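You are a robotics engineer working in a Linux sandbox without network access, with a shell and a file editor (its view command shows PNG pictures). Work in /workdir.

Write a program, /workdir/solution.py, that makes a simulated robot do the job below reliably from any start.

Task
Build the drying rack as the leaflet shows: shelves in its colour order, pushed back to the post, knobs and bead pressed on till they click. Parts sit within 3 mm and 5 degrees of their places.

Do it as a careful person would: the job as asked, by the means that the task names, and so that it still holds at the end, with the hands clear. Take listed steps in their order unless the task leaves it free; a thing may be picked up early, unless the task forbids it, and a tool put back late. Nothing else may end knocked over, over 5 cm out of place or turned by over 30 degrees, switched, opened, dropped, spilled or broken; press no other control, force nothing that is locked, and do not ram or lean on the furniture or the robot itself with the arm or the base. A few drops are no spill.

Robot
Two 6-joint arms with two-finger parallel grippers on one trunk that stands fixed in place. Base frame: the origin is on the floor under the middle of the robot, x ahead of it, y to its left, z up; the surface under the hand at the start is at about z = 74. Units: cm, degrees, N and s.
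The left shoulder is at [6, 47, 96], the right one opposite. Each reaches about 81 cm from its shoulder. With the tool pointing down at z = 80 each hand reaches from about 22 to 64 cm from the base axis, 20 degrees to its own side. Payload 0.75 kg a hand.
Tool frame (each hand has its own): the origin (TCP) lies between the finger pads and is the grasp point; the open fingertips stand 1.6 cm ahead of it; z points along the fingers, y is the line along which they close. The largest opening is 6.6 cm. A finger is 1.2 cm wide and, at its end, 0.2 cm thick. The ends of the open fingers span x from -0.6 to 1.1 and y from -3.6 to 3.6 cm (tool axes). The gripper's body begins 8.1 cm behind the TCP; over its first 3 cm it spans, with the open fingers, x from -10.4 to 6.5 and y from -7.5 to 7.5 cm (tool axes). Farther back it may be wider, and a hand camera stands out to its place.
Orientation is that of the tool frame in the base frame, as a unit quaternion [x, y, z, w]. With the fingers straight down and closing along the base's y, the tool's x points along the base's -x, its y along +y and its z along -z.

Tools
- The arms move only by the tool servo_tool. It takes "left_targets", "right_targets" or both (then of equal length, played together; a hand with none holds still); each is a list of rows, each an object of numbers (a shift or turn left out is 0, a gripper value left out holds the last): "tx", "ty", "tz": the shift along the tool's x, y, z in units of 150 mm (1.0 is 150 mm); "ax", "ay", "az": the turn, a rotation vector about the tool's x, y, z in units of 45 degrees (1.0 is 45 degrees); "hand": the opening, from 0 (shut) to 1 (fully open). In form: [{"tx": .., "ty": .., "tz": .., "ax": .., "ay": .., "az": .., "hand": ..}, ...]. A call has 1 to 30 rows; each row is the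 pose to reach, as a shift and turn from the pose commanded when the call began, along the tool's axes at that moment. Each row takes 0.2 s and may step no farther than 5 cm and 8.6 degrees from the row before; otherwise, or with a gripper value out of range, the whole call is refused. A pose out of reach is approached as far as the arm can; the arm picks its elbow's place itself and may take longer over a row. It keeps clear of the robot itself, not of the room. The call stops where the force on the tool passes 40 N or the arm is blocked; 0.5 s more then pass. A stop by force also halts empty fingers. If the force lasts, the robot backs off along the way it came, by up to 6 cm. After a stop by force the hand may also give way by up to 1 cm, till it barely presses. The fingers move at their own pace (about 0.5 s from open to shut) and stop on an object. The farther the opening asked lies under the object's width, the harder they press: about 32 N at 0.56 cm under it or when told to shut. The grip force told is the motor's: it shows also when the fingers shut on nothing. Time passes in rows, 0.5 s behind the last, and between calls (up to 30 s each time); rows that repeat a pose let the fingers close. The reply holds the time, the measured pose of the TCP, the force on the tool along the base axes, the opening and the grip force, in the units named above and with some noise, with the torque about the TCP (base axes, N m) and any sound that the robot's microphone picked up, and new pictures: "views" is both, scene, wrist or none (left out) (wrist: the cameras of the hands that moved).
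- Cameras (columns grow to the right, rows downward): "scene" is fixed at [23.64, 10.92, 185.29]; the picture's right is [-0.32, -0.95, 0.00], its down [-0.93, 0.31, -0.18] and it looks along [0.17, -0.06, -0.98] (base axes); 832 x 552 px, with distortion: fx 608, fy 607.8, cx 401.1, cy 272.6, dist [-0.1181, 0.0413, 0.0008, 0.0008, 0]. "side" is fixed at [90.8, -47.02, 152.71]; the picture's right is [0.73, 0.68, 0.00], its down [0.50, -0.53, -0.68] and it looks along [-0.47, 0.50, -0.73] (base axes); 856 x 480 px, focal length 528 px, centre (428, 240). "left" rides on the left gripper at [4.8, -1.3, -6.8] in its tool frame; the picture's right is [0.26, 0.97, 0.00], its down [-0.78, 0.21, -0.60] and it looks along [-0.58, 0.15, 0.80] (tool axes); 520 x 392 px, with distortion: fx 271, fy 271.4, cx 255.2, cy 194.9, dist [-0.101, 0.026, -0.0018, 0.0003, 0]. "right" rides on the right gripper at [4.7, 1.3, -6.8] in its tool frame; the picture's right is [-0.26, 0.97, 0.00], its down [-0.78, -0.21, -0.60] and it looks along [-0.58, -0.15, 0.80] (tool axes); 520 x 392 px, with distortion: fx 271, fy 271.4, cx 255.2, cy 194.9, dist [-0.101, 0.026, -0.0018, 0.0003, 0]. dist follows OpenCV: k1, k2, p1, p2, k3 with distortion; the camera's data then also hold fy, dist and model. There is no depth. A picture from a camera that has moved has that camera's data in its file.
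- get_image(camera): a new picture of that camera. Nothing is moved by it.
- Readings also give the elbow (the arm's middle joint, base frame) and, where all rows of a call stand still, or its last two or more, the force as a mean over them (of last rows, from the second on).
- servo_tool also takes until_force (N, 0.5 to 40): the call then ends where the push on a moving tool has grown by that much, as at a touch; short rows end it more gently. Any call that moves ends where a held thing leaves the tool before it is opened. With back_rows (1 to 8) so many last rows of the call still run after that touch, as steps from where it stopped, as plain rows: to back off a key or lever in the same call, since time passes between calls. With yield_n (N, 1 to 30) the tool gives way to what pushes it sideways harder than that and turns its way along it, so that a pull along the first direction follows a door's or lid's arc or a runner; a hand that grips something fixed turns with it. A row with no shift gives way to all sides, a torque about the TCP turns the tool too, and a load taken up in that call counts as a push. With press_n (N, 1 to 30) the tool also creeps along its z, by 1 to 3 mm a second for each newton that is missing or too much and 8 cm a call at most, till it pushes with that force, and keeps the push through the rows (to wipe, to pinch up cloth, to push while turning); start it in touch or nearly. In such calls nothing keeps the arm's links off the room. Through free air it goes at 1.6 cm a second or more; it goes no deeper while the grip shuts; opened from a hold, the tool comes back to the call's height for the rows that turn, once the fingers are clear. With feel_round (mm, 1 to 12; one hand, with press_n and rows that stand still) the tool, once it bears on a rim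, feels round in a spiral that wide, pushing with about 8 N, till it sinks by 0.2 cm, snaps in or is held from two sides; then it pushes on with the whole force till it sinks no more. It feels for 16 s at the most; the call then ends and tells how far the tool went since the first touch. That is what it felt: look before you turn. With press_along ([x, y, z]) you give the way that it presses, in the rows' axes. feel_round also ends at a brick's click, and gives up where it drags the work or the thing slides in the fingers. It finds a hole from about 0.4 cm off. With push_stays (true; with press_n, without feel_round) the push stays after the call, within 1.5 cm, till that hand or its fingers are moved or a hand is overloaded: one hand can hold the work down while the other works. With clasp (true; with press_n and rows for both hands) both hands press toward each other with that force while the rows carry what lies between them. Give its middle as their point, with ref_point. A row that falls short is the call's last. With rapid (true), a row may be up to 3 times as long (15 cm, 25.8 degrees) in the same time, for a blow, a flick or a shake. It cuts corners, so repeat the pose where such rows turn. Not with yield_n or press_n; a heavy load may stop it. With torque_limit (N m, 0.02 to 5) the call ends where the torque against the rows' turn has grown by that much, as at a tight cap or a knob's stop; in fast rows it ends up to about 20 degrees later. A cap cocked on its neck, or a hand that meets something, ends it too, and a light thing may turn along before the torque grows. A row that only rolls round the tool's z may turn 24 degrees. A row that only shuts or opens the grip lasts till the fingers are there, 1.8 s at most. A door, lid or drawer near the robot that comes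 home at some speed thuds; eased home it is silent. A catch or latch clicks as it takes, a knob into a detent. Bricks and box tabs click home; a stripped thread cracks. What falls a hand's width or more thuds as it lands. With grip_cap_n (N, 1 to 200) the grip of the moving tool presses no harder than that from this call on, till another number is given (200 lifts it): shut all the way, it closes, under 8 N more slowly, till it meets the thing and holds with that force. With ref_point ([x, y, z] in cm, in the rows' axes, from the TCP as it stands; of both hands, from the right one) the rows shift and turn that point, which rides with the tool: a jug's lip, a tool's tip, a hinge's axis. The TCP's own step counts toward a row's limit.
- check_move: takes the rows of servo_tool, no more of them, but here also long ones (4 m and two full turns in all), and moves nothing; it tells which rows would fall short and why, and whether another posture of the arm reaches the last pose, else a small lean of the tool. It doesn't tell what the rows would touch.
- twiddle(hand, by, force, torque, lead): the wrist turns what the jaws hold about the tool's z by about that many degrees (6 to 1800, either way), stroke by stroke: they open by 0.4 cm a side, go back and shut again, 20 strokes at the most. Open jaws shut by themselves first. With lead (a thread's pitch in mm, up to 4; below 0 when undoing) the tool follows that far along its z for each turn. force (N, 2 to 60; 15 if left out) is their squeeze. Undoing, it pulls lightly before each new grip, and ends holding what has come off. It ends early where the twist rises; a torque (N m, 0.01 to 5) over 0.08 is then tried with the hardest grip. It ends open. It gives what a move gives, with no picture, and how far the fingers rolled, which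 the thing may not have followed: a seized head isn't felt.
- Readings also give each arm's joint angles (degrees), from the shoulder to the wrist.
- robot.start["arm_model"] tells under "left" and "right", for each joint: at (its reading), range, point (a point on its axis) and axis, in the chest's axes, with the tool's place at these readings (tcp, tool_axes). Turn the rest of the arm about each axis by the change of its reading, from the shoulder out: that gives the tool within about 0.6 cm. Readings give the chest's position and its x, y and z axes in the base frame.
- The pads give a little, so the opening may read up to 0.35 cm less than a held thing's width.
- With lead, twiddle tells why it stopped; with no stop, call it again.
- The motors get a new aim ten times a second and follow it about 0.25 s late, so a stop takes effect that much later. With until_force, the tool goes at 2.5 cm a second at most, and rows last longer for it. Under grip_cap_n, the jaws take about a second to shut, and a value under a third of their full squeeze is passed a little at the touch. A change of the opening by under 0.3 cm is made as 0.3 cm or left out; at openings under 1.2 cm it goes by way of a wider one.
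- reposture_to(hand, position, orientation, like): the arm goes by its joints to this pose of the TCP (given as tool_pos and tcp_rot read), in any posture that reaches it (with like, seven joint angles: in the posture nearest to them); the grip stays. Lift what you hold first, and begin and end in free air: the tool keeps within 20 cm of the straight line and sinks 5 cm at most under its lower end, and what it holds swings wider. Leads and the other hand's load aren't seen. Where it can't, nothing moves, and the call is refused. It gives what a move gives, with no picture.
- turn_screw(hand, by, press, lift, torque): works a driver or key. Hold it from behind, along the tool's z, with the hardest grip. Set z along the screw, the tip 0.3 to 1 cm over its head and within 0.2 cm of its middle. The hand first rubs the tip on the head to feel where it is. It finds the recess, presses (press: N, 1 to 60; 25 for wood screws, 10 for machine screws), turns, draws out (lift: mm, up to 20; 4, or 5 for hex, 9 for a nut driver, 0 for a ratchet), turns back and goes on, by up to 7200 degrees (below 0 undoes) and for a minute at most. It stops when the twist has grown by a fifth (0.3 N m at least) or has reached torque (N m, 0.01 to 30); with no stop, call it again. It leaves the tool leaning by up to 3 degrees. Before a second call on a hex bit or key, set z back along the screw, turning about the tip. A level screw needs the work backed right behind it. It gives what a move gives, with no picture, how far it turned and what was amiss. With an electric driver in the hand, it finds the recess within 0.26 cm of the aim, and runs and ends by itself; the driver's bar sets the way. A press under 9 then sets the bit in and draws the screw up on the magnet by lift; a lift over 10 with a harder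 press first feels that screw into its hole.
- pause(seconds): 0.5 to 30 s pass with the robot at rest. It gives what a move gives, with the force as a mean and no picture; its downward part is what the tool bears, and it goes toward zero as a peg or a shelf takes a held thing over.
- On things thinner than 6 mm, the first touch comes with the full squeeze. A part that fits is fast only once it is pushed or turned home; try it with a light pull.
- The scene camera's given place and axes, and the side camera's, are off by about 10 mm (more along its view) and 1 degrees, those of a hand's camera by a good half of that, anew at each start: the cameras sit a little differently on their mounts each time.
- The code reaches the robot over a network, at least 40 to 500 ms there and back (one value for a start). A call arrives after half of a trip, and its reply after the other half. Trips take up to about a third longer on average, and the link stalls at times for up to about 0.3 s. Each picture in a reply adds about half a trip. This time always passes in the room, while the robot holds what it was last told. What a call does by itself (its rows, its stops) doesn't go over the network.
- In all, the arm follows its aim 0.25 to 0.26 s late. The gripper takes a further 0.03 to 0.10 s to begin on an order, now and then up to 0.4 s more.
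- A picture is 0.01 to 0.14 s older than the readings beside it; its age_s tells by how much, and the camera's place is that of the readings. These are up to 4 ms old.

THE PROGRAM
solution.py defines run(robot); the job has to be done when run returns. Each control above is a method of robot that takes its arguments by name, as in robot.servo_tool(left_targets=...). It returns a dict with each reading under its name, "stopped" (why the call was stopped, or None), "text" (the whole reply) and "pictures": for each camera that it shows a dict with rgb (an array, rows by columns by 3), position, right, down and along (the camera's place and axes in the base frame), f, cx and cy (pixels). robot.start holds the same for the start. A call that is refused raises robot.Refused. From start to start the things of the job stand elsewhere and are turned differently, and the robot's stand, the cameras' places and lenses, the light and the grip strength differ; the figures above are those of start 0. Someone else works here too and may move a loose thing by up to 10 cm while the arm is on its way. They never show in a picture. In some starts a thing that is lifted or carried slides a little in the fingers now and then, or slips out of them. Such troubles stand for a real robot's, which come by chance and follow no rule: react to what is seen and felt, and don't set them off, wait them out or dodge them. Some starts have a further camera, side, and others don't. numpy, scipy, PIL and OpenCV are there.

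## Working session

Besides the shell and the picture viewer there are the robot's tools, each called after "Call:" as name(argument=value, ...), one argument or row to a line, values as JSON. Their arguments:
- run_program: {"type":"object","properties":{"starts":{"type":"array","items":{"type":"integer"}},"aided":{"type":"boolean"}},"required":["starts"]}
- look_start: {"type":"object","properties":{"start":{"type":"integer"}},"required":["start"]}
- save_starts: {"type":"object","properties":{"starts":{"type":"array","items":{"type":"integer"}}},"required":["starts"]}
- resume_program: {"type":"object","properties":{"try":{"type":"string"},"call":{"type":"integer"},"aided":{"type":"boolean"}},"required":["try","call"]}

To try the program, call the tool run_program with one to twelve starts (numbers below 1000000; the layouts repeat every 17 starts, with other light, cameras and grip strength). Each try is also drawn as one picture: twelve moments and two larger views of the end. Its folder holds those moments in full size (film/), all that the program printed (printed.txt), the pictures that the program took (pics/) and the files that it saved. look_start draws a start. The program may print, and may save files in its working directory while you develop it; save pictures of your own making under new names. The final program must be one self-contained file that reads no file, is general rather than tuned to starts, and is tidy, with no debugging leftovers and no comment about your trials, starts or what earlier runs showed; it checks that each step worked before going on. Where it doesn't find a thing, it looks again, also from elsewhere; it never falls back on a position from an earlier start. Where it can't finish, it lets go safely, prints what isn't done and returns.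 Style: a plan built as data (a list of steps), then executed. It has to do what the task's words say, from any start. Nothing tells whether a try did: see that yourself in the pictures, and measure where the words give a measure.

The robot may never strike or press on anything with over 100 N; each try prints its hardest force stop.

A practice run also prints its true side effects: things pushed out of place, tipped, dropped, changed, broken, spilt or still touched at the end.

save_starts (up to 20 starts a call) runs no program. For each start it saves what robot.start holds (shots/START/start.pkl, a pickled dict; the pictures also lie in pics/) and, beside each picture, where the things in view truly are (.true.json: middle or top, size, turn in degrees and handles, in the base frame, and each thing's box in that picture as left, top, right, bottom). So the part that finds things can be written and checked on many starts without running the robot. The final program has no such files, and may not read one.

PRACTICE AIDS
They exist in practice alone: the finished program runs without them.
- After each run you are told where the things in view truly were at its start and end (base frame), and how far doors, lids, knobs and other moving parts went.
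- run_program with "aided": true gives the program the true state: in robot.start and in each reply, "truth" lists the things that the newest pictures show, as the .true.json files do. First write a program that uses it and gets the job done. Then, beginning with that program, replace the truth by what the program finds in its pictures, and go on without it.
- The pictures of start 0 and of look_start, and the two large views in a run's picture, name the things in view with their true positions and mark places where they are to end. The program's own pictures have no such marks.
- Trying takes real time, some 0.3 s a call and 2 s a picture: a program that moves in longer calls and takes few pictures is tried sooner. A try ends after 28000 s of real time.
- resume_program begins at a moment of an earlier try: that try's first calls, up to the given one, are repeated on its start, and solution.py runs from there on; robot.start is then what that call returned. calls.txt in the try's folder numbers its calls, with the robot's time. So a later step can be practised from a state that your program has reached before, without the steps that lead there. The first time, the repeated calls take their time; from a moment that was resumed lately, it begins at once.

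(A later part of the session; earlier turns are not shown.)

```bash
cd /workdir; cat src/h_arms.py
```

```text
# ------------------------------------------------------------ moving the arms

STIFFNESS = np.array([130.0, 210.0, 220.0, 80.0, 120.0, 20.0]) * 100
PLAY = np.array([0.11, 1.05, 0.33, 0.12, 0.14, 0.14]) * DEG
JITTER = np.array([0.06, 0.08, 0.12, 0.11, 0.14, 0.14]) * DEG
LOCK = 1.4 * DEG
FINGERTIP = np.array([0.38, 0, TIP])


class Trouble(Exception):
    """A step did not go as it should; it may be tried again."""


class Lead:
    """How far one arm's command is ahead of its joints.

    Friction holds a joint until the command leads it by its play. Lead and play are learnt from each free move.
    """

    def __init__(self):
        self.now, self.play = np.zeros(6), PLAY.copy()
        self.cov = np.zeros((6, 2, 2))
        self.cov[:, 1, 1] = (0.2 * PLAY) ** 2
        self.forget()

    def forget(self):
        self.now = np.zeros(6)
        self.cov[:, 0, 0], self.cov[:, 0, 1], self.cov[:, 1, 0] = (0.7 * DEG) ** 2, 0, 0

    def commands(self, q, targets, take_up):
        """The commands that take the joints through the targets, and the way each joint goes last."""
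        lead, way, commands = np.clip(self.now, -1.4 * self.play, 1.4 * self.play), np.zeros(6), []
        if all(abs(target[1] - q[1]) < 0.012 * DEG for target in targets):
            lead[1] = np.clip(lead[1], -0.3 * DEG, 0.3 * DEG)
        for target in targets:
            moves = np.abs(target - q) > 0.012 * DEG
            way = np.where(moves, np.sign(target - q), way)
            before, lead = lead, np.where(moves, way * self.play, lead)
            if take_up and abs(lead[1] - before[1]) > 0.8 * DEG:
                commands.append(q + before + 0.85 * (lead - before))
            q = np.where(moves, target, q)
            commands.append(q + lead)
        return commands, way

    def learn(self, way, travel):
        self.cov[:, 0, 0] += (0.02 * DEG) ** 2 + (0.008 * norm(travel)) ** 2
        self.cov[:, 1, 1] += (min(0.1 * norm(travel), 0.12) * PLAY) ** 2
        for j in np.flatnonzero(way):
            row = np.array([1.0, -way[j]])
            error = way[j] * self.play[j] - self.now[j]
            variance = row @ self.cov[j] @ row + JITTER[j] ** 2 * (1 + 20 * norm(travel))
            gain = self.cov[j] @ row / max(variance, error ** 2 / 6)
            change = gain * error
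            self.cov[j] -= np.outer(gain, row @ self.cov[j])
            self.now[j] += change[0]
            self.play[j] = np.clip(self.play[j] + change[1], 0.5 * PLAY[j], 1.6 * PLAY[j])


class Arms:
    """Both arms, told where the tool is truly to be."""

    def __init__(self, robot, belief):
        self.robot, self.belief = robot, belief
        self.lead = {hand: Lead() for hand in SIDE}
        self.opening, self.clicks = {}, 0
        self.read(robot.start)

    def listen(self, reply):
        self.clicks += any(sound in str(reply.get("heard", "")) for sound in ("snap", "click"))

    def read(self, reply):
        self.reply = reply
        self.listen(reply)
        for hand in SIDE:
            self.read_tool(hand, tool_of(reply, hand), joints_of(reply, hand))
            self.opening[hand] = reply[hand + "_grip_width"]
        return reply

    def read_tool(self, hand, T, rough):
        q = inverse(hand, T, rough)
        q = rough if q is None or np.abs(q - rough).max() > 1.5 * DEG else q
        if hand in self.belief.joints:
            self.lead[hand].now -= q - self.belief.joints[hand]
        self.belief.arm_moved(hand, q)

    def tool(self, hand):
        return self.belief.pose(hand)

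    def posture(self, hand):
        q = inverse(hand, self.tool(hand), self.belief.joints[hand])
        return self.belief.joints[hand] if q is None else q

    def play(self, targets, openings=None, free=True, hold=1):
        """Take the joints of one or both arms through target readings in one call, then hold for some rows."""
        arguments, rapid, ways = {}, False, {}
        before = dict(self.belief.joints)
        for hand, path in targets.items():
            lead = self.lead[hand]
            commands, ways[hand] = lead.commands(before[hand], path, len(targets) == 1 and len(path) < 14)
            commands += commands[-1:] * hold
            poses = [forward(hand, q) for q in [before[hand] + lead.now] + commands]
            rapid |= any(cm > 4.9 or angle > 8.4 * DEG for cm, angle in map(gap, poses, poses[1:]))
            steps = [inv(poses[0]) @ T for T in poses[1:]]
            rows = [dict(zip(("tx", "ty", "tz", "ax", "ay", "az"), map(float, np.r_[D[:3, 3] / 15, w / (45 * DEG)])))
                    for D, w in zip(steps, unwrapped_turns(steps))]
            if openings and openings.get(hand) is not None:
                rows[0]["hand"] = float(np.clip(openings[hand] / OPEN, 0, 1))
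            arguments[hand + "_targets"] = rows
            lead.now = commands[-1] - before[hand]
        if rapid:
            arguments["rapid"] = True
        try:
            reply = self.read(self.robot.servo_tool(**arguments))
        except self.robot.Refused as refusal:
            for hand in targets:
                self.lead[hand].forget()
            raise Trouble("the move was refused: %s" % refusal) from refusal
        hindered = reply["stopped"] or next((reply[key] for key in reply if "out of reach" in key), None)
        for hand in targets:
            if hindered:
                self.lead[hand].forget()
            elif free:
                self.lead[hand].learn(ways[hand], np.abs(self.belief.joints[hand] - before[hand]))
        if hindered:
            raise Trouble("the move was hindered: %s" % hindered)
        return reply

    def reading(self, hand, T, near):
        q = self.belief.reading_for(hand, T, near)
        if q is None or (q < JOINT_LOW).any() or (q > JOINT_HIGH).any():
            raise Trouble("out of the %s arm's reach" % hand)
        return q

    def readings(self, hand, poses, point=None, axis=None):
        """The joint readings for tool poses.

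        If only a point of the tool has to be exact, or an axis through it, the tool rather leans
        a little than stir the stiff shoulder.
        """
        found = [self.belief.joints[hand]]
        for T in poses:
            found.append(self.reading(hand, T, found[-1]))
        turns = [found[0][1] - q[1] for q in found[1:]]
        if point is not None and np.abs(turns).max() < LOCK:
            weights = np.eye(6)
            weights[3:, 3:] = 4 * np.eye(3) if axis is None else 8 * np.eye(3) - 7 * np.outer(axis, axis)
            for q, T, back in zip(found[1:], poses, turns):
                J = weights @ lever(T[:3, :3] @ point) @ jacobian(hand, q)
                q += np.insert(np.linalg.lstsq(np.delete(J, 1, 1), -J[:, 1] * back, rcond=None)[0], 1, back)
        return found[1:]

    def follow(self, hand, postures, opening=None, pace=1.0):
        """Go through postures by straight joint moves, easing into and out of each."""
        path = []
        for a, b in zip(postures, postures[1:]):
            poses = forward(hand, np.linspace(a, b, 7))
            cm, angle = 6 * np.max(list(map(gap, poses, poses[1:])), axis=0)
            count = int(max(cm / 5.0, angle / (11 * DEG), np.abs(b - a).max() / (12 * DEG)) / pace) + 2
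            t = np.arange(1, count + 1) / count
            path += [a + (b - a) * k for k in t - 0.08 * np.sin(2 * np.pi * t)]
        path = [self.reading(hand, forward(hand, q), q) for q in path]
        self.run(hand, path, opening, hold=2)

    def run(self, hand, path, opening=None, free=True, hold=1):
        """Play target readings, in as many calls as they need."""
        parts = np.array_split(np.array(path), (len(path) - 1) // 27 + 1)
        for k, part in enumerate(parts):
            last = k == len(parts) - 1
            self.play({hand: list(part)}, {hand: opening}, free and last, hold * last)

    def line(self, hand, goal, step=2.0, opening=None, free=True, point=None):
        """Take the tool straight to a pose, so many cm a row."""
        start = self.tool(hand)
        cm, angle = gap(start, goal)
        count = int(max(cm / step, angle / (6 * DEG))) + 1
        poses = [blend(start, goal, (k + 1) / count) for k in range(count)]
        self.run(hand, self.readings(hand, poses, point), opening, free)

    def miss(self, hand, goal, point):
        """How far a point that rides with the tool is from where it would be at the goal."""
        return apply(goal, point) - apply(self.tool(hand), point)

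    def settle(self, hand, goal, point, way, within, tries=3):
        """Correct the tool in free air until a point that rides with it lies on a line along a way."""
        for _ in range(tries):
            miss = self.miss(hand, goal, point)
            if norm(miss - 0.75 * way * (way @ miss)) < within:
                break
            self.line(hand, moved(goal, way * min(0.1, max(0.0, -way @ miss))), point=point)

    @staticmethod
    def strained(hand, q, point, force):
        """How far the joints' aims have to lead for a point of the tool to press with a force."""
        arm = forward(hand, q)[:3, :3] @ np.asarray(point, float)
        return jacobian(hand, q).T @ np.r_[force, np.cross(arm, force)] / STIFFNESS

    def grip(self, hand, opening):
        """Open or shut the fingers, and tell where they have stopped."""
        row = {"hand": float(np.clip(opening / OPEN, 0, 1))}
        self.read(self.robot.servo_tool(**{hand + "_targets": [row]}))
        return self.opening[hand]


def unwrapped_turns(steps):
    """Rotation vectors of the steps, each as near as may be to the one before."""
    last = np.zeros(3)
    for D in steps:
        w = rotvec(D[:3, :3])
        other = w * (1 - 2 * np.pi / max(norm(w), 1e-9))
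        last = w if norm(w - last) <= norm(other - last) else other
        yield last
```

```bash
cd /workdir; sed -n 1,400p src/m_rack.py
```

```text
# ---------------------------------------------------------- building the rack

SWAY = 0.6
SAG = 0.08
STROKE = 1.1 * np.array([1, 1, 0.75, 0.55, 0.35, 0.16, 0])
PECK_RADII = (0.1, 0.17, 0.27, 0.12, 0.38)
WIGGLE = np.r_[np.linspace(0.08, 0.26, 14), 0.13, 0]
BASE_FRONT, STEEP = (0, -BASE[1], -0.9), 0.05
LOOSE = {"yoke": spread((0.7, 0.05, 0.5), (0.7, 1.5, 0.7)), "rod": spread((1.2, 0.1, 0.2), (0.7, 3, 0.7)),
         "shelf": spread((0.08, 1.0, 0.15), (3, 0.7, 0.7))}
NUDGED = {"base": spread((0.03, 0.03, 0.005), (0.03, 0.03, 0.15)), "yoke": spread((0.2, 0.02, 0.02), 0.1),
          "rod": spread((0.1, 0.02, 0.02), 0.1), "shelf": spread((0.03, 0.1, 0.03), (0.5, 0.1, 0.3))}


@dataclass
class Gate:
    """An opening that a part's nose has to find, so far short of the seat, and where it is checked on its way on.

    The opening is made of the edges within reach of a point of the parent. A firm rim does not give way.
    """
    short: float
    stops: tuple
    middle: tuple
    reach: tuple
    firm: bool = False


@dataclass
class Seat:
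    """Where a part belongs: its pose on its parent, and the way along which its nose goes in.

    The other hand's camera looks at the sights, along the sight way. If the part ends short,
    it is pushed at its tail. What slides is held up, with its nose down.
    """
    parent: str
    pose: np.ndarray
    way: np.ndarray
    nose: tuple
    tail: tuple
    gates: list
    sights: list
    sight_way: tuple
    standoff: float = 3.0
    slides: bool = False

    def before(self, short):
        """The part's pose on its parent so far short of the seat."""
        T = moved(self.pose, -self.way * short)
        if self.slides and short > 0:
            nose = shift(*self.nose)
            T = moved(T, EZ * min(0.55, short * 0.5)) @ nose @ turn(EX, -min(6.0, short) * DEG) @ inv(nose)
        return T

    def shorts(self):
        first = self.gates[0].short
        return [0, first / 3, first / 1.5, first, first + self.standoff]


def panel_seat(side):
    x = side * SLOT_X
    return Seat("base", shift(x, SLOT_Y, 0), -EZ, (0, 0, -TENON), (0, 0, EAR_TOP),
                [Gate(TENON, (TENON - 0.5, -0.1), (x, SLOT_Y, 0), (0.8, 3.4, 0.1), True)],
                [(x, -3.8, 0), (x, 2.2, 0), (x, -6.3, 3), (x, 4.7, 3), (x, -6.3, 9), (0, -7.6, 0)], (side * 0.7, 0.7, -0.6))


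def shelf_seat(level):
    z = RAILS[level]
    return Seat("base", shift(0, POST_Y - POST[0] - SHELF_HALF, z), EY, (0, SHELF_HALF, 0), (0, TONGUE_END, 0.2),
                [Gate(11.4, (10.2, 7.5, 4, 1, -0.03), (0, -6.3, z + 1), (7, 1.5, 3))],
                [(x, y, z + 1.6) for y in (-6.6, -10) for x in (-5, 5)], (0, 0.6, -0.8), 1.6, True)


def knob_seat(colour):
    peg = PEG_TOP - SHELF_HIGH
    return Seat(colour + " shelf", shift(0, PEG_Y, SHELF_HIGH + KNOB[1]), -EZ, (0, 0, -KNOB[1]), (0, 0, KNOB[1]),
                [Gate(peg, (peg - 0.45,), (0, PEG_Y, 1), (2, 2, 2))],
                [(0, PEG_Y, PEG_TOP + 0.1), (-1.7, PEG_Y, 1), (1.7, PEG_Y, 1), (-4, -SHELF_HALF, 1), (4, -SHELF_HALF, 1)],
                (0, 0.5, -0.4), 2.2)


ROD_HIGH = EAR_HOLE - PANEL_TOP - PLATE
EARS = np.array([(x, y, EAR_TOP) for y in (-1.7, 1.7) for x in (-SLOT_X, SLOT_X)])
SEATS = {
    "left panel": panel_seat(-1),
    "right panel": panel_seat(1),
    "post": Seat("base", shift(0, POST_Y, -POST_DEPTH), -EZ, (0, 0, 0), (0, 0, POST[1]),
                 [Gate(POST_DEPTH, (POST_DEPTH - 0.45, 0.1), (0, POST_Y, 0), (1, 1, 0.1), True)],
                 [(0, POST_Y, 0), (0, POST_Y, 3), (0, POST_Y, 7)], (0, 0.7, -0.7)),
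    "yoke": Seat("base", shift(0, SLOT_Y, PANEL_TOP + PLATE), -EZ, (0, 0, -PLATE), (0, 0, PLATE),
                 [Gate(EAR_TOP - PANEL_TOP, (4.3, 3.2, 0), (0, SLOT_Y, EAR_TOP), (8, 2, 3.5))],
                 [*EARS + [0, SLOT_Y, -1.5], *[(x, -3.4, EAR_TOP + 1.2) for x in (-8, 0, 8)]], (0.3, 1, -0.35)),
    "rod": Seat("yoke", frame((-SLOT_X - PLATE, 0, ROD_HIGH), EX, EZ), EX, (0, 0, ROD_LENGTH), (0, 0, -ROD_HEAD),
                [Gate(ROD_LENGTH, (14.1, 13.0, 8.5, 4.2), (-SLOT_X, 0, ROD_HIGH), (1, 2, 2)),
                 Gate(ROD_LENGTH - 2 * SLOT_X, (1.9, 0.7), (SLOT_X, 0, ROD_HIGH), (1, 2, 2))],
                [*[(x, -0.5, ROD_HIGH) for x in (-8.6, -10, -13, 0, 4)], *EARS - EZ * PANEL_TOP, (-8, -2.6, 0), (8, -2.6, 0)],
                (0.3, 0.9, -0.3), 2.5),
    "bead": Seat("rod", shift(z=ROD_LENGTH - ROD_TIP + BEAD[1]), -EZ, (0, 0, -BEAD[1]), (0, 0, BEAD[1]),
                 [Gate(ROD_TIP, (ROD_TIP - 0.45,), (0, 0, ROD_LENGTH), (0.6, 0.6, 1.6))],
                 [(0, 0, ROD_LENGTH + z) for z in (0.3, 1.5, -3)], (0.1, 0.9, -0.3), 2.5),
}
BETWEEN_HANDS = Boxes.of((-5, 5, -12, 12, EAR_TOP + 2, 45))


class Builder(Seeker):
    """The steps of the leaflet."""

    def __init__(self, robot):
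        super().__init__(robot)
        self.seats, self.colours, self.clicked, self.heavy = dict(SEATS), (), set(), set()
        self.sites, self.engaged, self.misses = None, None, {name: [] for name in KINDS}

    def take_order(self):
        """Give each shelf the seat that the leaflet shows it in."""
        self.colours = self.read_leaflet()
        for level, colour in enumerate(self.colours):
            self.seats[colour + " shelf"], self.seats[colour + " knob"] = shelf_seat(level), knob_seat(colour)

    # The base

    def base_boxes(self, places):
        return KINDS["base"].boxes.at([self.base_at(p) for p in places])

    def base_room(self, places, without=()):
        """How clear the base is of everything else on the table at each (x, y, yaw)."""
        others = [self.boxes(n) for n in self.things() if n not in ("base", *without) and not self.belief.holder(n)]
        return self.base_boxes(places).room(Boxes.join(others))

    def in_the_way(self, *places):
        """The shelves and knobs that lie where the base is to go."""
        boxes = self.base_boxes(places)
        return [name for name in self.things() if name in COLOURED and boxes.room(self.boxes(name)).min() < 0.7]

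    @staticmethod
    def base_at(place):
        return flat(place[0], place[1], TABLE + BASE[2], place[2])

    def in_rack(self, name, short=0.0):
        """The pose that a part is to have on the base."""
        return np.eye(4) if name == "base" else self.in_rack(self.seats[name].parent) @ self.seats[name].before(short)

    def effort(self, place, names, limit):
        """How hard it is to fit some parts to a base at this place, reckoned up to a limit."""
        total, base, order, away = 0.0, self.base_at(place), list(self.seats), self.in_the_way(place)
        for name in names:
            if total >= limit:
                break
            done = ["base"] + order[:order.index(name)]
            rack = [KINDS[other].boxes.at(base @ self.in_rack(other)) for other in done]
            path = [base @ self.in_rack(name, d) for d in self.seats[name].shorts()[::2]]
            putting = taking = self.options(name, path, more=rack, without=done + away)
            if putting and name not in away:
                taking = self.options(name, lifted(self.belief.pose(name)), more=rack, without=done + away)
            ways = [taking[key][0] + putting[key][0] for key in taking if key in putting]
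            if taking and name not in SOCKETS:
                ways.append(AWKWARD + sum(min(cost for cost, _ in found.values()) for found in (taking, putting)))
            total += min(ways, default=AWKWARD * (4 if putting else 8)) * (2 if name == "post" else 1)
        return total

    def push_effort(self, place):
        """How hard it is to push the base back from a place."""
        base = self.base_at(place)
        tools = moved(pokes(base[:3, 1], STEEP)[0], apply(base, BASE_FRONT))
        lines = np.stack([moved(tools, -3.0 * base[:3, 1]), tools], 1)
        uprights = [KINDS[name].boxes.at(base @ self.in_rack(name)) for name in SOCKETS]
        spaces = [self.space(hand, 0, without=["base", *SOCKETS, *COLOURED], more=uprights, alone=True) for hand in SIDE]
        return 0.5 + 0.3 * min(self.rate(space, lines).min() for space in spaces)

    def best_sites(self, heavy):
        """Where the base best stands, with its front toward the robot: while it takes its uprights, and from then on.

        Of the things that may lie in its way, those in heavy cannot be moved.
        """
        light = set(COLOURED) - heavy
        places = np.array([(x, y, FACING + a * DEG) for x in np.arange(42, 55, 1.5) for y in np.arange(-18, 18.1, 1.5)
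                           for a in range(-24, 25, 8)])
        places = places[self.base_room(places, light) > 1.0]
        if not len(places):
            raise Trouble("there is no room for the base")
        x, y, yaw = places.T
        costs = ((x - 44) / 5) ** 2 + ((y - 1) / 8) ** 2 + ((yaw - FACING) / (20 * DEG)) ** 2
        least, best = np.inf, None
        for cost, last in sorted(zip(costs, places), key=lambda item: item[0])[:150]:
            cost += self.effort(last, ["yoke", "rod"] + [colour + " shelf" for colour in self.colours], least - cost)
            for nearer in (0, 4, 7, 10):
                first = last - nearer * heading(last[2] + np.pi / 2)
                if cost < least and self.base_room([first], light)[0] > 1.0:
                    total = cost + 2.5 * len(self.in_the_way(*self.lane(first, last))) + (self.push_effort(first) if nearer else 0)
                    total += self.effort(first, list(SOCKETS)[::-1], least - total)
                    if total < least:
                        least, best = total, (first, last)
        trace("note", "site cost %.1f nearer %.0f %s" % (least, norm(best[0] - best[1]), self.in_the_way(*self.lane(*best))))
        return best

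    @staticmethod
    def lane(first, last):
        """Places of the base that cover its way from one site to the other, and the fingers that push it."""
        return [first, last] + ([first + 3 * unit(first - last)] if norm(first - last) else [])

    def clear_sites(self):
        """Choose where the base is to stand, and move what lies there."""
        for hold in list(self.holds.values()):
            self.put_aside(hold)
        self.sites = self.best_sites(self.heavy)
        self.reserved = self.base_boxes(self.lane(*self.sites)).columns(1.0)
        for name in self.in_the_way(*self.lane(*self.sites)):
            self.heavy.add(name)
            self.locate(name)
            self.move_away(name)

    def base_path(self, site):
        """Poses along which the base can slide and turn to the site."""
        T = self.belief.pose("base")
        start = np.r_[T[:2, 3], site[2] + wrap(yaw_of(T) - site[2])]
        middle = np.mean([self.belief.pose(hand + " board")[1, 3] for hand in SIDE])
        nodes = [start, site] + [np.array([x, middle + dy, yaw]) for x in np.arange(39, 55, 3.0)
                                 for dy in (-1.5, 0, 1.5) for yaw in (start[2], site[2])]
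        least = min(0.7, self.base_room([start])[0] - 0.1)

        def length(a, b):
            return norm((a - b) * [1, 1, 9]) + 0.5 + max(0, a[0] + b[0] - 88) * abs(a[2] - b[2])

        def between(a, b):
            count = int(norm((a - b) * [1, 1, 14]) / 1.2) + 1
            return [a + (b - a) * (k + 1) / count for k in range(count)]

        for need in (max(least, 0.7), least, least - 0.5):
            path = shortest_path([[length(a, b) for a in nodes] for b in nodes],
                                 lambda i, j: self.base_room(between(nodes[i], nodes[j])).min() >= need)
            if path:
                return [self.base_at(p) for i, j in zip(path, path[1:]) for p in between(nodes[i], nodes[j])]
        raise Trouble("there is no room to turn the base")

    def square_base(self, within=0.9):
        """Slide the base, by one of its slots, to its first site."""
        if self.sites is None or self.base_room(self.sites).min() < 0:
            self.clear_sites()
        site = self.sites[0]
        trace("note", "site %s" % site)
        for _ in range(7):
            now = self.belief.pose("base")
            cm, angle = gap(now, self.base_at(site))
            if cm < within and angle < 4.4 * DEG * within:
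                return
            path, best, within = self.base_path(site), None, 0.9
            for hand in self.free_hands(now[:3, 3]):
                space = self.space(hand, 3.0, without=["base"], alone=True)
                for grip in KINDS["base"].grips:
                    tools = np.array([now] + path) @ grip.tool
                    postures, good = line_postures(hand, np.stack([backed(tools, HOVER), tools], 1).reshape(-1, 4, 4))
                    good = np.logical_and.accumulate(good & (space.room(postures) > 0))
                    count = good.sum() // 2 - 1
                    if count > 0:
                        worth = 10 * count / len(path) - grip.cost - 0.3 * strain(postures[good]).max()
                        if best is None or worth > best[0]:
                            best = worth, count, Hold("base", hand, grip, np.eye(4), np.eye(4))
            if best is None:
                raise Trouble("no hand can move the base")
            _, count, hold = best
            trace("note", "drag %s %d/%d cost %.2f" % (hold.hand, count, len(path), hold.grip.cost))
            self.drag(hold, path[:count])
        raise Trouble("the base did not come to its site")

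    def drag(self, hold, path):
        """Slide the base along a path. It may twist in the fingers, which are set square to it again to let go."""
        hand = hold.hand
        self.make_way(hand, [T @ hold.grip.tool for T in path[::4] + path[-1:]])
        self.take(hold)
        poses = [moved(T @ inv(self.belief.local["base"]), EZ * 0.1) for T in path]
        self.arms.run(hand, self.arms.readings(hand, poses), free=False)
        self.arms.line(hand, poses[-1], free=False)
        self.belief.loosen("base", self.eyes.in_fingers("base", spread(0.3, 6)))
        self.belief.attach("base", None)
        self.belief.assume(None, "base", path[-1], FLAT)
        self.eyes.look(hand, "base")
        self.arms.line(hand, self.belief.pose("base") @ hold.grip.tool, 0.4, free=False)
        self.let_go(hold)
        self.belief.loosen("base", spread((0.3, 0.3, 0.1), (1, 1, 3)))
        self.belief.assume(None, "base", path[-1], FLAT)
        self.arms.grip(hand, OPEN)
        if not self.eyes.look(hand, "base"):
            raise Missing("base")

    def push_base(self):
        """Push the base back to its last site, where there is room before it for the shelves."""
        for _ in range(4):
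            base = self.belief.pose("base")
            way = unit(base[:3, 1] * [1, 1, 0])
            far = way @ (self.base_at(self.sites[1]) - base)[:3, 3]
            if far < 1.0:
                self.reserved = Boxes.of()
                return
            hand, _ = self.touch("base", BASE_FRONT, way, depth=far + 0.2, lean=STEEP)
            self.belief.local["base"] = moved(self.belief.local["base"], way * far)
            self.belief.loosen("base", spread((0.4, 0.4, 0.02), (0.1, 0.1, 2.5)))
            self.draw_back(hand, way)
            if not self.eyes.look(hand, "base"):
                raise Missing("base")
        raise Trouble("the base did not come to its site")

    # Parts that go into a seat

    def seated(self, name, short=0.0):
        """The part's pose in the room when it is so far short of its seat."""
        seat = self.seats[name]
        return self.belief.pose(seat.parent) @ seat.before(short)

    def way(self, name):
        seat = self.seats[name]
        return self.belief.pose(seat.parent)[:3, :3] @ seat.way

    def focus(self, hold, gate):
        """Have the eyes mind the part's nose, and the mouth that it has to find."""
        name, seat = hold.name, self.seats[hold.name]
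        back = inv(self.in_rack(seat.parent))
        rack = {other: back @ self.in_rack(other) for other in self.things() if self.belief.rides(other, "base")}
        self.eyes.mind("mouth", seat.parent, rack, gate.middle, gate.reach, (0.1, 0.1, 0.05))
        self.eyes.mind("nose", name, {name: np.eye(4)}, apply(inv(hold.put), seat.nose), 3.5, 0.015)

    def nose(self, hold):
        """The part's nose in the tool's frame."""
        return apply(self.belief.pose("nose", hold.hand) @ inv(hold.put), self.seats[hold.name].nose)

    def tool_for(self, hold, short, aside=(0, 0)):
        """The tool's pose when the part is so far short of its seat, with its nose a little beside its way.

        A part that already runs through one opening is swung about it. It also swings in the
        fingers then, which the tool follows only a little way.
        """
        seat, way = self.seats[hold.name], self.way(hold.name)
        T, step = self.belief.pose("mouth") @ seat.before(short), self.across(hold.name) @ aside
        depth = seat.gates[0].short - short
        tool = inv(self.belief.pose("nose", hold.hand))
        if len(seat.gates) == 1 or depth <= 4:
            return moved(T, step) @ hold.put @ tool
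        pivot, pads = apply(T, seat.nose) - way * depth, FINGERTIP - 0.7 * EZ
        swung = rotvec((inv(tool) @ hold.take @ hold.grip.tool)[:3, :3])[1]
        tool = tool @ pose(pads, about(1, swung - np.clip(swung, -8 * DEG, 8 * DEG))) @ pose(-pads)
        return pose(pivot, rot(np.cross(way, step) / depth)) @ pose(-pivot) @ T @ hold.put @ tool

    def across(self, name):
        """Two directions across a part's way in; the second is upward if the way is level."""
        return frame((0, 0, 0), self.way(name), (0.1, 0.1, 1))[:3, :2]

    def is_level(self, name):
        return abs(self.way(name)[2]) < 0.5

    def sway(self, name):
        """How far the rack's top has given way to a part, beyond the play of its joints."""
        parent = self.seats[name].parent
        given = self.belief.pose(parent) - self.belief.pose("base") @ self.in_rack(parent)
        return max(0.0, self.way(name) @ given[:3, 3] - SWAY)

    def short(self, hold):
        """How far the part's nose is short of its seat."""
        seat = self.seats[hold.name]
        home = apply(self.belief.pose("mouth") @ seat.pose, seat.nose)
        return float(self.way(hold.name) @ (home - apply(self.arms.tool(hold.hand), self.nose(hold))))

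    def fetch(self, name, hands=tuple(SIDE), more=()):
        """Take a part such that it can go into its seat; where one hold will not do, set it down in between."""
        def path():
            return [self.seated(name, d) for d in self.seats[name].shorts()]

        for hold in list(self.holds.values()):
            if hold.name == name and self.suit(hold, path(), more):
                return hold
            self.put_aside(hold)
        self.locate(name)
        for _ in range(6):
            hold, spot = self.choose(name, path(), hands, more)
            stuck = self.placed(name)
            self.take(hold)
            (self.draw_out if stuck else self.lift)(hold)
            if spot is None:
                return hold
            self.set_down(hold, spot)
        raise Trouble("the %s cannot be taken as it has to be" % name)

    def draw_out(self, hold):
        """Draw a held part out of its seat along its own line, as it is."""
        name, seat, T = hold.name, self.seats[hold.name], self.belief.pose(hold.name)
        axis = T[:3, :3] @ (seat.way @ seat.pose[:3, :3])
        out = seat.shorts()[-1] - self.way(name) @ (self.seated(name) - T)[:3, 3]
        goal = moved(self.arms.tool(hold.hand), -axis * np.sign(axis @ self.way(name)) * max(out, 0))
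        self.arms.line(hold.hand, goal, 0.7, free=False)

    def bring(self, hold):
        """Carry the part before its seat, and tell which cameras look on."""
        name, hand, seat = hold.name, hold.hand, self.seats[hold.name]
        self.focus(hold, seat.gates[0])
        poses, cameras = [self.tool_for(hold, d) for d in seat.shorts()], [hand]
        parent, opening = self.belief.pose(seat.parent), self.arms.opening[hand]
        sweep = self.sweep(hand, poses + [backed(poses[0], HOVER), moved(poses[-1], EZ * 5)], opening + SPARE)
        loads = KINDS[name].boxes.at([T @ self.belief.local[name] for T in poses])
        way = self.belief.pose("base")[:3, :3] @ seat.sight_way
        if self.watch(OTHER[hand], apply(parent, seat.sights), 19, way, [sweep, loads],
                      [self.sweep(hand, poses[3:4], opening)], self.misses[name][-2:]):
            cameras.append(OTHER[hand])
        else:
            self.make_way(hand, poses)
```

```bash
cd /workdir; sed -n 401,760p src/m_rack.py; cat src/n_job.py
```

```text
        if seat.slides:
            above = moved(poses[-1], EZ * max(0.0, PLATFORM + 3 - self.seated(name)[2, 3]))
            self.travel(hand, moved(above, -self.way(name) * 1.5))
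            self.sight(hold, [hand], "base")
            self.arms.line(hand, moved(self.tool_for(hold, seat.shorts()[-1]), EZ * 1.5), 1.5)
        else:
            self.travel(hand, poses[-1])
        self.engaged = hold
        self.sight(hold, cameras, "base", details=["mouth"])
        return cameras

    def marks(self, name, *more):
        """The things that show where a part's seat is; they may have been nudged."""
        marks = list(dict.fromkeys([*more, self.seats[name].parent]))
        for mark in marks:
            self.belief.loosen(mark, NUDGED[mark.split()[-1]])
        return marks

    def sight(self, hold, cameras, *more, details=()):
        """See how the part lies to its seat."""
        name = hold.name
        marks = self.marks(name, *more)
        details = [*details, *["nose"] * bool(KINDS[name].shape.radius > 7 and name != "yoke" and "shelf" not in name)]
        self.belief.loosen(name, self.eyes.in_fingers(name, spread((0.015, 0.005, 0.015), (0.1, 0.3, 0.1))))
        looks = [self.eyes.verdicts(camera, *marks, name, *details) for camera in cameras]
        trace("nose", self, hold)
        if not any(look[name] for look in looks):
            raise Trouble("the %s cannot be seen in the fingers" % name)
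        gone = [mark for mark in marks if {look[mark] for look in looks} - {None} == {False}]
        if more and marks[-1] in gone:
            raise Missing(gone[0])

    def along(self, hold, shorts, aside=(0, 0), free=False):
        """Take the part through points of its way in."""
        poses, way = [self.tool_for(hold, d, aside) for d in shorts], self.way(hold.name)
        point = self.nose(hold) if self.is_level(hold.name) else None
        path = self.arms.readings(hold.hand, poses, point, None if self.seats[hold.name].slides else way)
        self.arms.run(hold.hand, path, free=free)

    def wiggle(self, hold, gate, aside, turned):
        """Move the nose about where it is held up, pressing lightly, and on a firm rim harder toward the end."""
        name, hand = hold.name, hold.hand
        way, nose, middle = self.way(name), self.nose(hold), self.tool_for(hold, self.short(hold), aside)
        radii = np.insert(WIGGLE, -2, [0.24] * 10 * gate.firm)
        crosswise = name == "rod" and self.short(hold) < gate.short - 0.5
        circles = np.array([radius * heading((2.4 if crosswise else 0.95) * k + turned)[:2] for k, radius in enumerate(radii)])
        path = self.arms.readings(hand, moved(middle, circles @ self.across(name).T), nose, way)
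        newtons = np.maximum(1.6, np.linspace(-2, 4.5, len(path)) * gate.firm)
        self.arms.run(hand, path + np.outer(newtons, self.arms.strained(hand, path[0], nose, way)), free=False)
        self.belief.loosen(name, self.eyes.in_fingers(name, spread((0.03, 0.005, 0.03), (0.1, 0.8, 0.1))))

    def aim(self, hold, gate, aside, cameras):
        """Draw the nose back and bring it to the brink of an opening, until it is seen to stand before it."""
        brink = gate.short + (0.6 if self.is_level(hold.name) else 1.0)
        for _ in range(3):
            self.along(hold, np.r_[np.arange(self.short(hold), brink + STROKE[0], 0.7)[1:], brink + STROKE], aside, free=True)
            self.sight(hold, cameras)
            miss = self.arms.miss(hold.hand, self.tool_for(hold, self.short(hold), aside), self.nose(hold))
            if norm(miss) < 0.25 and self.short(hold) > gate.short + 0.1:
                break

    def advance(self, hold, gate, short, aside, cameras):
        """Take the part on along its way in; False if something holds it up."""
        for attempt, over in enumerate((0, 0.15, 0.4, 0.7)):
            before = self.short(hold)
            inside = before < gate.short - 0.35
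            self.along(hold, np.linspace(before, short - over * inside, 6 if before - short < 1.5 else 9)[1:], aside,
                       free=hold.name == "rod" and not attempt)
            trace("nose", self, hold)
            if self.short(hold) < short + 0.25 or self.is_level(hold.name):
                self.sight(hold, cameras)
            if self.short(hold) < short + 0.25:
                return True
            if attempt or abs(self.short(hold) - gate.short) < 0.2 or self.sway(hold.name) > 0.4:
                self.wiggle(hold, gate, aside, 2.4 * attempt)
                trace("note", "wiggled")
                self.sight(hold, cameras)
                if self.short(hold) < short + 0.25:
                    return True
                if self.short(hold) > gate.short - (0.35 if attempt else 0.1) or self.sway(hold.name) > 0.6:
                    return False
        return self.short(hold) < short + 0.6

    def feel_rim(self, hold, gate, camera):
        """A nose that is held up by a rim tells how high the rim is, which a camera cannot tell from how far it is."""
        belief, seat = self.belief, self.seats[hold.name]
        error = self.short(hold) - gate.short
        if 0.12 < error < 0.45:
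            sight = unit(belief.pose(camera + " camera", seat.parent)[:3, 3] - gate.middle)
            belief.loosen("mouth", np.pad(np.outer(sight, sight) + 0.3 * np.outer(seat.way, seat.way), (0, 3)) * error ** 2)
            row = seat.way @ lever(belief.pose(hold.hand, "mouth")[:3, :3] @ self.nose(hold)
                                   + (belief.pose(hold.hand, "mouth") - belief.pose("nose", "mouth"))[:3, 3])[:3]
            belief.learn("mouth", "nose", np.outer(row, row) / 0.06 ** 2, row * error / 0.06 ** 2)
            trace("note", "rim %.2f -> %.2f" % (error, self.short(hold) - gate.short))

    def insert(self, hold, cameras):
        """Take the part in by sight; where its nose meets a rim, it is drawn back and tried a little aside."""
        for number, gate in enumerate(self.seats[hold.name].gates):
            if number:
                self.focus(hold, gate)
                self.sight(hold, cameras, details=["mouth"])
            misses = self.misses[hold.name]
            for aside in pecks(PECK_RADII[len(misses) % len(PECK_RADII)]) + (0, SAG * self.is_level(hold.name)):
                trace("note", "peck %s %.1f %s mouth %s" % (hold.name, gate.short, aside, self.belief.local["mouth"][:3, 3]))
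                self.aim(hold, gate, aside, cameras)
                if (all(self.advance(hold, gate, short, aside, cameras) for short in gate.stops)
                        or self.short(hold) < min(gate.stops[-1] + 0.55, gate.short - 0.6)):
                    break
                if gate.firm:
                    self.feel_rim(hold, gate, cameras[-1])
                    if self.space(hold.hand, hold.grip.width, alone=True).room([self.arms.posture(hold.hand)])[0] < -0.2:
                        raise Trouble("the %s has turned in the fingers" % hold.name)
            else:
                misses.append(self.belief.pose(cameras[-1] + " camera")[:3, 3])
                raise Trouble("the %s does not go in" % hold.name)
        if self.sway(hold.name) > 0.2:
            self.along(hold, self.short(hold) + np.linspace(0, min(self.sway(hold.name) + 0.2, 1.0), 6)[1:])
            self.sight(hold, cameras)

    def leave(self, hold, cameras, pressed=False):
        """Let go of a part in its seat, and see how it sits. Under a pressed part the seat has given way, and comes back."""
        name, seat, belief, self.engaged = hold.name, self.seats[hold.name], self.belief, None
        belief.local[name] = belief.pose(seat.parent, hold.hand) @ seat.before(0.15) if pressed else belief.local[name] @ inv(hold.put)
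        self.eyes.slack[name] = LOOSE.get(name.split()[-1], spread(0.05 + 0.7 * np.abs(seat.way), 1.5))
        self.let_go(hold, seat.parent)
        belief.loosen(name, spread(0.15, 0.5))
        belief.assume(seat.parent, name, seat.pose, self.eyes.slack[name] + spread(5 * np.abs(seat.way), 0))
        self.inspect(name, cameras)

    def inspect(self, name, cameras, enough=all):
        """See how a part sits in its seat. Of a small one it is the click that tells."""
        seat = self.seats[name]
        marks = self.marks(name)
        self.belief.loosen(name, spread(0.03 + 0.3 * np.abs(seat.way), 0.5))
        seen = [name in self.eyes.look(camera, *marks, name) for camera in cameras]
        trace("seat", name, offset(seat.pose, self.belief.local[name]))
        if not enough(seen) and not is_small(name):
            raise Missing(name)

    def guesses(self, camera, view, name):
        """A part that was left in its seat may also be anywhere along its way in."""
        found = super().guesses(camera, view, name)
        if self.placed(name) and not is_small(name):
            way, droop = self.way(name), np.cross(EZ, self.way(name)) * 6 * DEG
            for short in np.arange(0, self.seats[name].gates[0].short, 1.0):
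                found += [(0.5, nudge(self.seated(name), np.r_[-way * short, droop * k]))
                          for k in ((-1, 0, 1) if self.is_level(name) else (0,))]
        return found

    def find(self, name):
        """Look for a thing; a part that is still on its way in stays with its parent."""
        placed = self.placed(name)
        super().find(name)
        if placed:
            seat, d = self.seats[name], offset(self.seated(name), self.belief.pose(name))
            if norm(np.cross(self.way(name), d[:3])) < 2 and norm(d[3:]) < 15 * DEG:
                self.belief.attach(name, seat.parent)
                if not self.stuck(name):
                    self.belief.assume(seat.parent, name, seat.pose, spread(0.1 + 50 * np.abs(seat.way), 1.5))

    def lack(self, name):
        """How far a part that has been let go is short of its seat."""
        seat = self.seats[name]
        return float(seat.way @ (seat.pose - self.belief.local[name])[:3, 3])

    def push_home(self, name, left=0.0):
        """Push a part on with the fingertips until it is no more than a little short of its seat."""
        seat = self.seats[name]
        for extra in (0, 0.2, 0.5, 0.9):
            if self.lack(name) < 0.15 + left:
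                return
            for hold in list(self.holds.values()):
                self.put_aside(hold)
            depth = self.lack(name) - left
            hand, _ = self.touch(name, seat.tail, self.way(name), depth=depth + extra)
            self.draw_back(hand, self.way(name))
            self.belief.local[name] = moved(self.belief.local[name], seat.way * depth)
            self.inspect(name, [hand])
        if self.lack(name) > 0.28:
            raise Trouble("the %s does not go home" % name)

    def placed(self, name):
        return name in self.seats and self.belief.parent.get(name) == self.seats[name].parent

    def stuck(self, name):
        """Whether a part that has been let go is too far out to be pushed home."""
        gates = self.seats[name].gates
        return self.lack(name) > (gates[0].short - 0.4 if len(gates) == 1 else gates[-1].short - 1.2)

    def fit(self, name):
        """Take a part and put it into its seat."""
        if not any(map(self.placed, self.seats)):
            self.square_base(2.5)
        if not self.placed(name) or self.stuck(name):
            hold = self.fetch(name)
            cameras = self.bring(hold)
            self.insert(hold, cameras)
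            self.leave(hold, cameras)
        self.push_home(name, 0.1)
        if not self.is_level(name):
            self.join(name)

    def join(self, name):
        """A part that cannot shift in its seat is seen as one with its parent from now on."""
        seat = self.seats[name]
        self.eyes.joined.setdefault(seat.parent, {})[name] = seat.pose
        self.belief.loosen(name, spread(0.1, 0.5))
        self.belief.assume(seat.parent, name, seat.pose, spread(0.02, 0.1))

    # Parts that click on

    def press(self, name, points, most, course=None):
        """Press a part on harder and harder until there is a click.

        Of the points that ride with the tools, the first presses and goes along the course; a second one holds against it.
        """
        arms, way, first = self.arms, self.way(name), next(iter(points))
        course = way if course is None else course
        goals = {hand: arms.tool(hand) for hand in points}
        trims = {hand: np.zeros(6) for hand in points}
        aims = {hand: self.belief.joints[hand] for hand in points}
        start, clicks, sunk = goals[first], arms.clicks, 0.0
        for newtons in np.arange(2, most + 1, 2):
            paths = {}
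            goals[first] = moved(start, course * sunk / (course @ way))
            for hand, point in points.items():
                trims[hand] += 0.6 * offset(arms.tool(hand), goals[hand])
                aim = arms.readings(hand, [nudge(goals[hand], trims[hand])], point)[0]
                aim = aim + arms.strained(hand, aim, point, way * newtons * (1 if hand == first else -1))
                paths[hand], aims[hand] = list(np.linspace(aims[hand], aim, 4)[1:]), aim
            reply = arms.play(paths, free=False)
            sunk = -way @ arms.miss(first, start, points[first])
            trace("press", self, sunk, newtons, goals)
            if arms.clicks > clicks or sunk > (2.6 if len(points) == 1 else 1.4) or any(
                    norm(reply[hand + "_contact_force"]) > 35 for hand in points):
                break
        arms.play({hand: list(np.linspace(aims[hand], self.belief.joints[hand], 7)[1:]) for hand in points}, free=False)

    def clicks_home(self, name, action):
        """Do something to a part that is not yet fast, and note whether it has clicked."""
        clicks = self.arms.clicks
        try:
            if name not in self.clicked:
                action()
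        finally:
            if self.arms.clicks > clicks:
                self.clicked.add(name)

    def fit_bead(self):
        """Press the bead onto the rod, whose head the left hand holds against it."""
        apart, way = [BETWEEN_HANDS.at(self.belief.pose("base"))], self.way("bead")

        def put_on():
            hold = None if self.placed("bead") else self.fetch("bead", ["right"], apart)
            if hold:
                self.aim(hold, self.seats["bead"].gates[0], (0, 0), self.bring(hold))
            depth = self.lack("rod") - 0.15
            points = dict([self.touch("rod", self.seats["rod"].tail, -way, ["left"], apart, depth)])
            self.belief.local["rod"] = moved(self.belief.local["rod"], self.seats["rod"].way * max(depth, 0))
            clicks = self.arms.clicks
            if hold:
                self.insert(hold, ["right"])
                self.press("bead", {"right": self.nose(hold), **points}, 4)
                self.leave(hold, ["right"])
            if self.arms.clicks == clicks:
                self.press("bead", dict([self.touch("bead", self.seats["bead"].tail, way, ["right"], apart), *points.items()]), 30)
                self.draw_back("right", way)
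            self.draw_back("left", -way)
            self.inspect("rod", ["left"])

        self.fit("rod")
        self.clicks_home("bead", put_on)
        if "bead" not in self.clicked:
            raise Trouble("the bead has not clicked")
        self.join("bead")
        self.push_home("rod")
        self.join("yoke")

    def fit_shelf(self, level):
        self.fit(self.colours[level] + " shelf")

    def fit_knob(self, level):
        """Press a knob onto its shelf, which tips forward under it and is pushed back to the post afterwards."""
        name, shelf = self.colours[level] + " knob", self.colours[level] + " shelf"

        def put_on():
            hold = self.fetch(name)
            cameras = self.bring(hold)
            self.insert(hold, cameras)
            self.press(name, {hold.hand: self.nose(hold)}, 14)
            self.leave(hold, cameras, True)
            self.inspect(shelf, cameras)

        def press_top():
            way = self.way(name)
            hand, tip = self.touch(name, self.seats[name].tail, way)
            self.press(name, {hand: tip}, 30, way - 0.45 * self.way(shelf))
            self.draw_back(hand, way)
            self.inspect(shelf, [hand])

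        self.fit(shelf)
        if not self.placed(name):
            self.clicks_home(name, put_on)
        self.clicks_home(name, press_top)
        self.push_home(shelf)
        if name not in self.clicked:
            raise Trouble("the %s has not clicked" % name)
        self.join(name)

    # The finished rack

    def pull_back(self, name):
        """Draw a shelf that has gone too far and tips the post back to its seat, where the fingers can get at it."""
        options = self.options(name, [self.belief.pose(name)])
        if options:
            hand, number = min(options, key=lambda key: options[key][0])
            hold, back = Hold(name, hand, KINDS[name].grips[number], np.eye(4), np.eye(4)), self.lack(name) + 0.05
            self.pinch(hold)
            self.arms.line(hand, moved(self.arms.tool(hand), self.way(name) * back), 0.1, free=False, point=FINGERTIP)
            self.belief.local[name] = moved(self.belief.local[name], self.seats[name].way * back)
            self.withdraw(hold)
            self.arms.grip(hand, OPEN)

    def measure(self, names):
        """See from both sides of the rack how some parts sit."""
        base, cameras = self.belief.pose("base"), []
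        self.belief.loosen("base", spread((0.3, 0.3, 0.01), (0.03, 0.03, 1)))
        for hand, side in SIDE.items():
            sights = [(-side * x, y, z) for x, y, z in ((1.7, -11, 2), (1.7, -11, 12), (7.5, -1, 18), (5, -6, 6))]
            if self.watch(hand, apply(base, sights), 22, base[:3, :3] @ (side, 0.7, -0.5)) and self.eyes.look(hand, "base"):
                cameras.append(hand)
        if not cameras:
            raise Missing("base")
        for name in names:
            self.inspect(name, cameras, any)

    def check(self):
        """Look the rack over, and set right what has shifted."""
        sliding = [colour + " shelf" for colour in self.colours] + ["rod"]
        for within in (0.16, 0.17, 0.19, 0.22, 0.25):
            self.measure(sliding)
            deep = [name for name in sliding[:-1] if self.lack(name) < -0.04 - within]
            short = [name for name in sliding if self.lack(name) > within]
            if not deep and not short:
                return
            for name in deep:
                self.pull_back(name)
            for name in short:
                self.push_home(name)
        raise Trouble("parts do not stay in their places")
# ------------------------------------------------------------------- the job

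ATTEMPTS = 10


class Worker(Builder):
    """Carries out steps, and after a trouble gets to where the step can be tried again."""

    def perform(self, step):
        """Try a step until it is done; the last trouble is returned if it cannot be."""
        trouble, self.latest = None, None
        for attempt in range(ATTEMPTS):
            try:
                if trouble:
                    self.recover(trouble, attempt)
                step.action(self, *step.arguments)
                return None
            except Trouble as new:
                trouble = new
                print("%s: %s" % (step.text, trouble))
                trace("trouble", trouble)
        return trouble

    def recover(self, trouble, attempt):
        """Free the hands, and find again what has fallen or been moved. Every third time, start with a new hold."""
        if isinstance(trouble, Missing):
            self.lost.add(trouble.name)
        elif self.latest and attempt > 1:
            self.failed.append(self.latest)
        if attempt > 2:
            self.clutter = Boxes.of()
        for hand in self.free_hands(np.zeros(3)):
            self.venture(self.retreat, hand)
        for hold in list(self.holds.values()):
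            self.rescue(hold, hold.name not in SOCKETS and (attempt % 3 == 0 or bool(self.lost - {"base"})))
        if self.lost:
            self.lost.update(self.review())
        for name in sorted(self.lost, key=lambda name: (name not in BOARDS, name != "base")):
            self.find(name)
            self.lost.remove(name)

    def retreat(self, hand):
        """Draw an empty hand back from whatever it is close to."""
        if self.space(hand, self.arms.opening[hand]).room([self.arms.posture(hand)])[0] < 1.0:
            self.arms.grip(hand, self.arms.opening[hand] + 0.6)
            self.arms.line(hand, backed(self.arms.tool(hand), HOVER * 0.75), 1.0, free=False)
        self.arms.grip(hand, OPEN)

    def rescue(self, hold, put_down):
        """See what has become of a held thing, draw it out of its seat, and put it down if that is wanted."""
        name, hand, belief = hold.name, hold.hand, self.belief
        if name in self.clicked:
            return self.leave(hold, [hand], True)
        gone = self.arms.grip(hand, 0) < min(0.5, hold.grip.width - 0.4)
        if gone or name == "base":
            inside = self.engaged and self.short(hold) < self.seats[name].gates[0].short
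            self.engaged = None
            self.let_go(hold, self.seats[name].parent if inside else None)
            self.arms.grip(hand, OPEN)
            self.lost.add(name)
            return
        if self.engaged:
            self.engaged = None
            self.draw_out(hold)
        belief.loosen(name, self.eyes.in_fingers(name, SLIPPED * 2))
        if not self.eyes.look(hand, name) or put_down:
            self.put_aside(hold)

    @staticmethod
    def venture(action, *arguments):
        """Do something that can be done without."""
        try:
            action(*arguments)
        except Trouble as trouble:
            print("while getting clear: %s" % trouble)

    def give_up(self):
        """Let go safely, and take the hands away."""
        for hold in list(self.holds.values()):
            self.venture(self.rescue, hold, True)
        for hand in self.free_hands(np.zeros(3)):
            self.venture(self.retreat, hand)
            self.venture(self.rest, hand, ASIDE)


@dataclass
class Step:
    text: str
    action: object
    arguments: tuple = ()


PLAN = [
    Step("look over the table", Worker.survey),
    Step("read the leaflet", Worker.take_order),
    Step("set the base straight", Worker.square_base),
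    *[Step("fit the " + name, Worker.fit, (name,)) for name in ("left panel", "right panel", "post")],
    Step("make room for the shelves", Worker.push_base),
    *[Step("fit the " + name, Worker.fit, (name,)) for name in ("yoke", "rod")],
    Step("press the bead on", Worker.fit_bead),
    *[step for level in range(len(RAILS)) for step in (Step("slide shelf %d in" % (level + 1), Worker.fit_shelf, (level,)),
                                                       Step("press knob %d on" % (level + 1), Worker.fit_knob, (level,)))],
    Step("check the rack", Worker.check),
    Step("take the hands away", Worker.stand_aside),
]


def run(robot):
    worker = Worker(robot)
    for number, step in enumerate(PLAN):
        if worker.perform(step):
            worker.give_up()
            print("Not done: " + "; ".join(left.text for left in PLAN[number:]))
            return
    print("The rack is built.")
```

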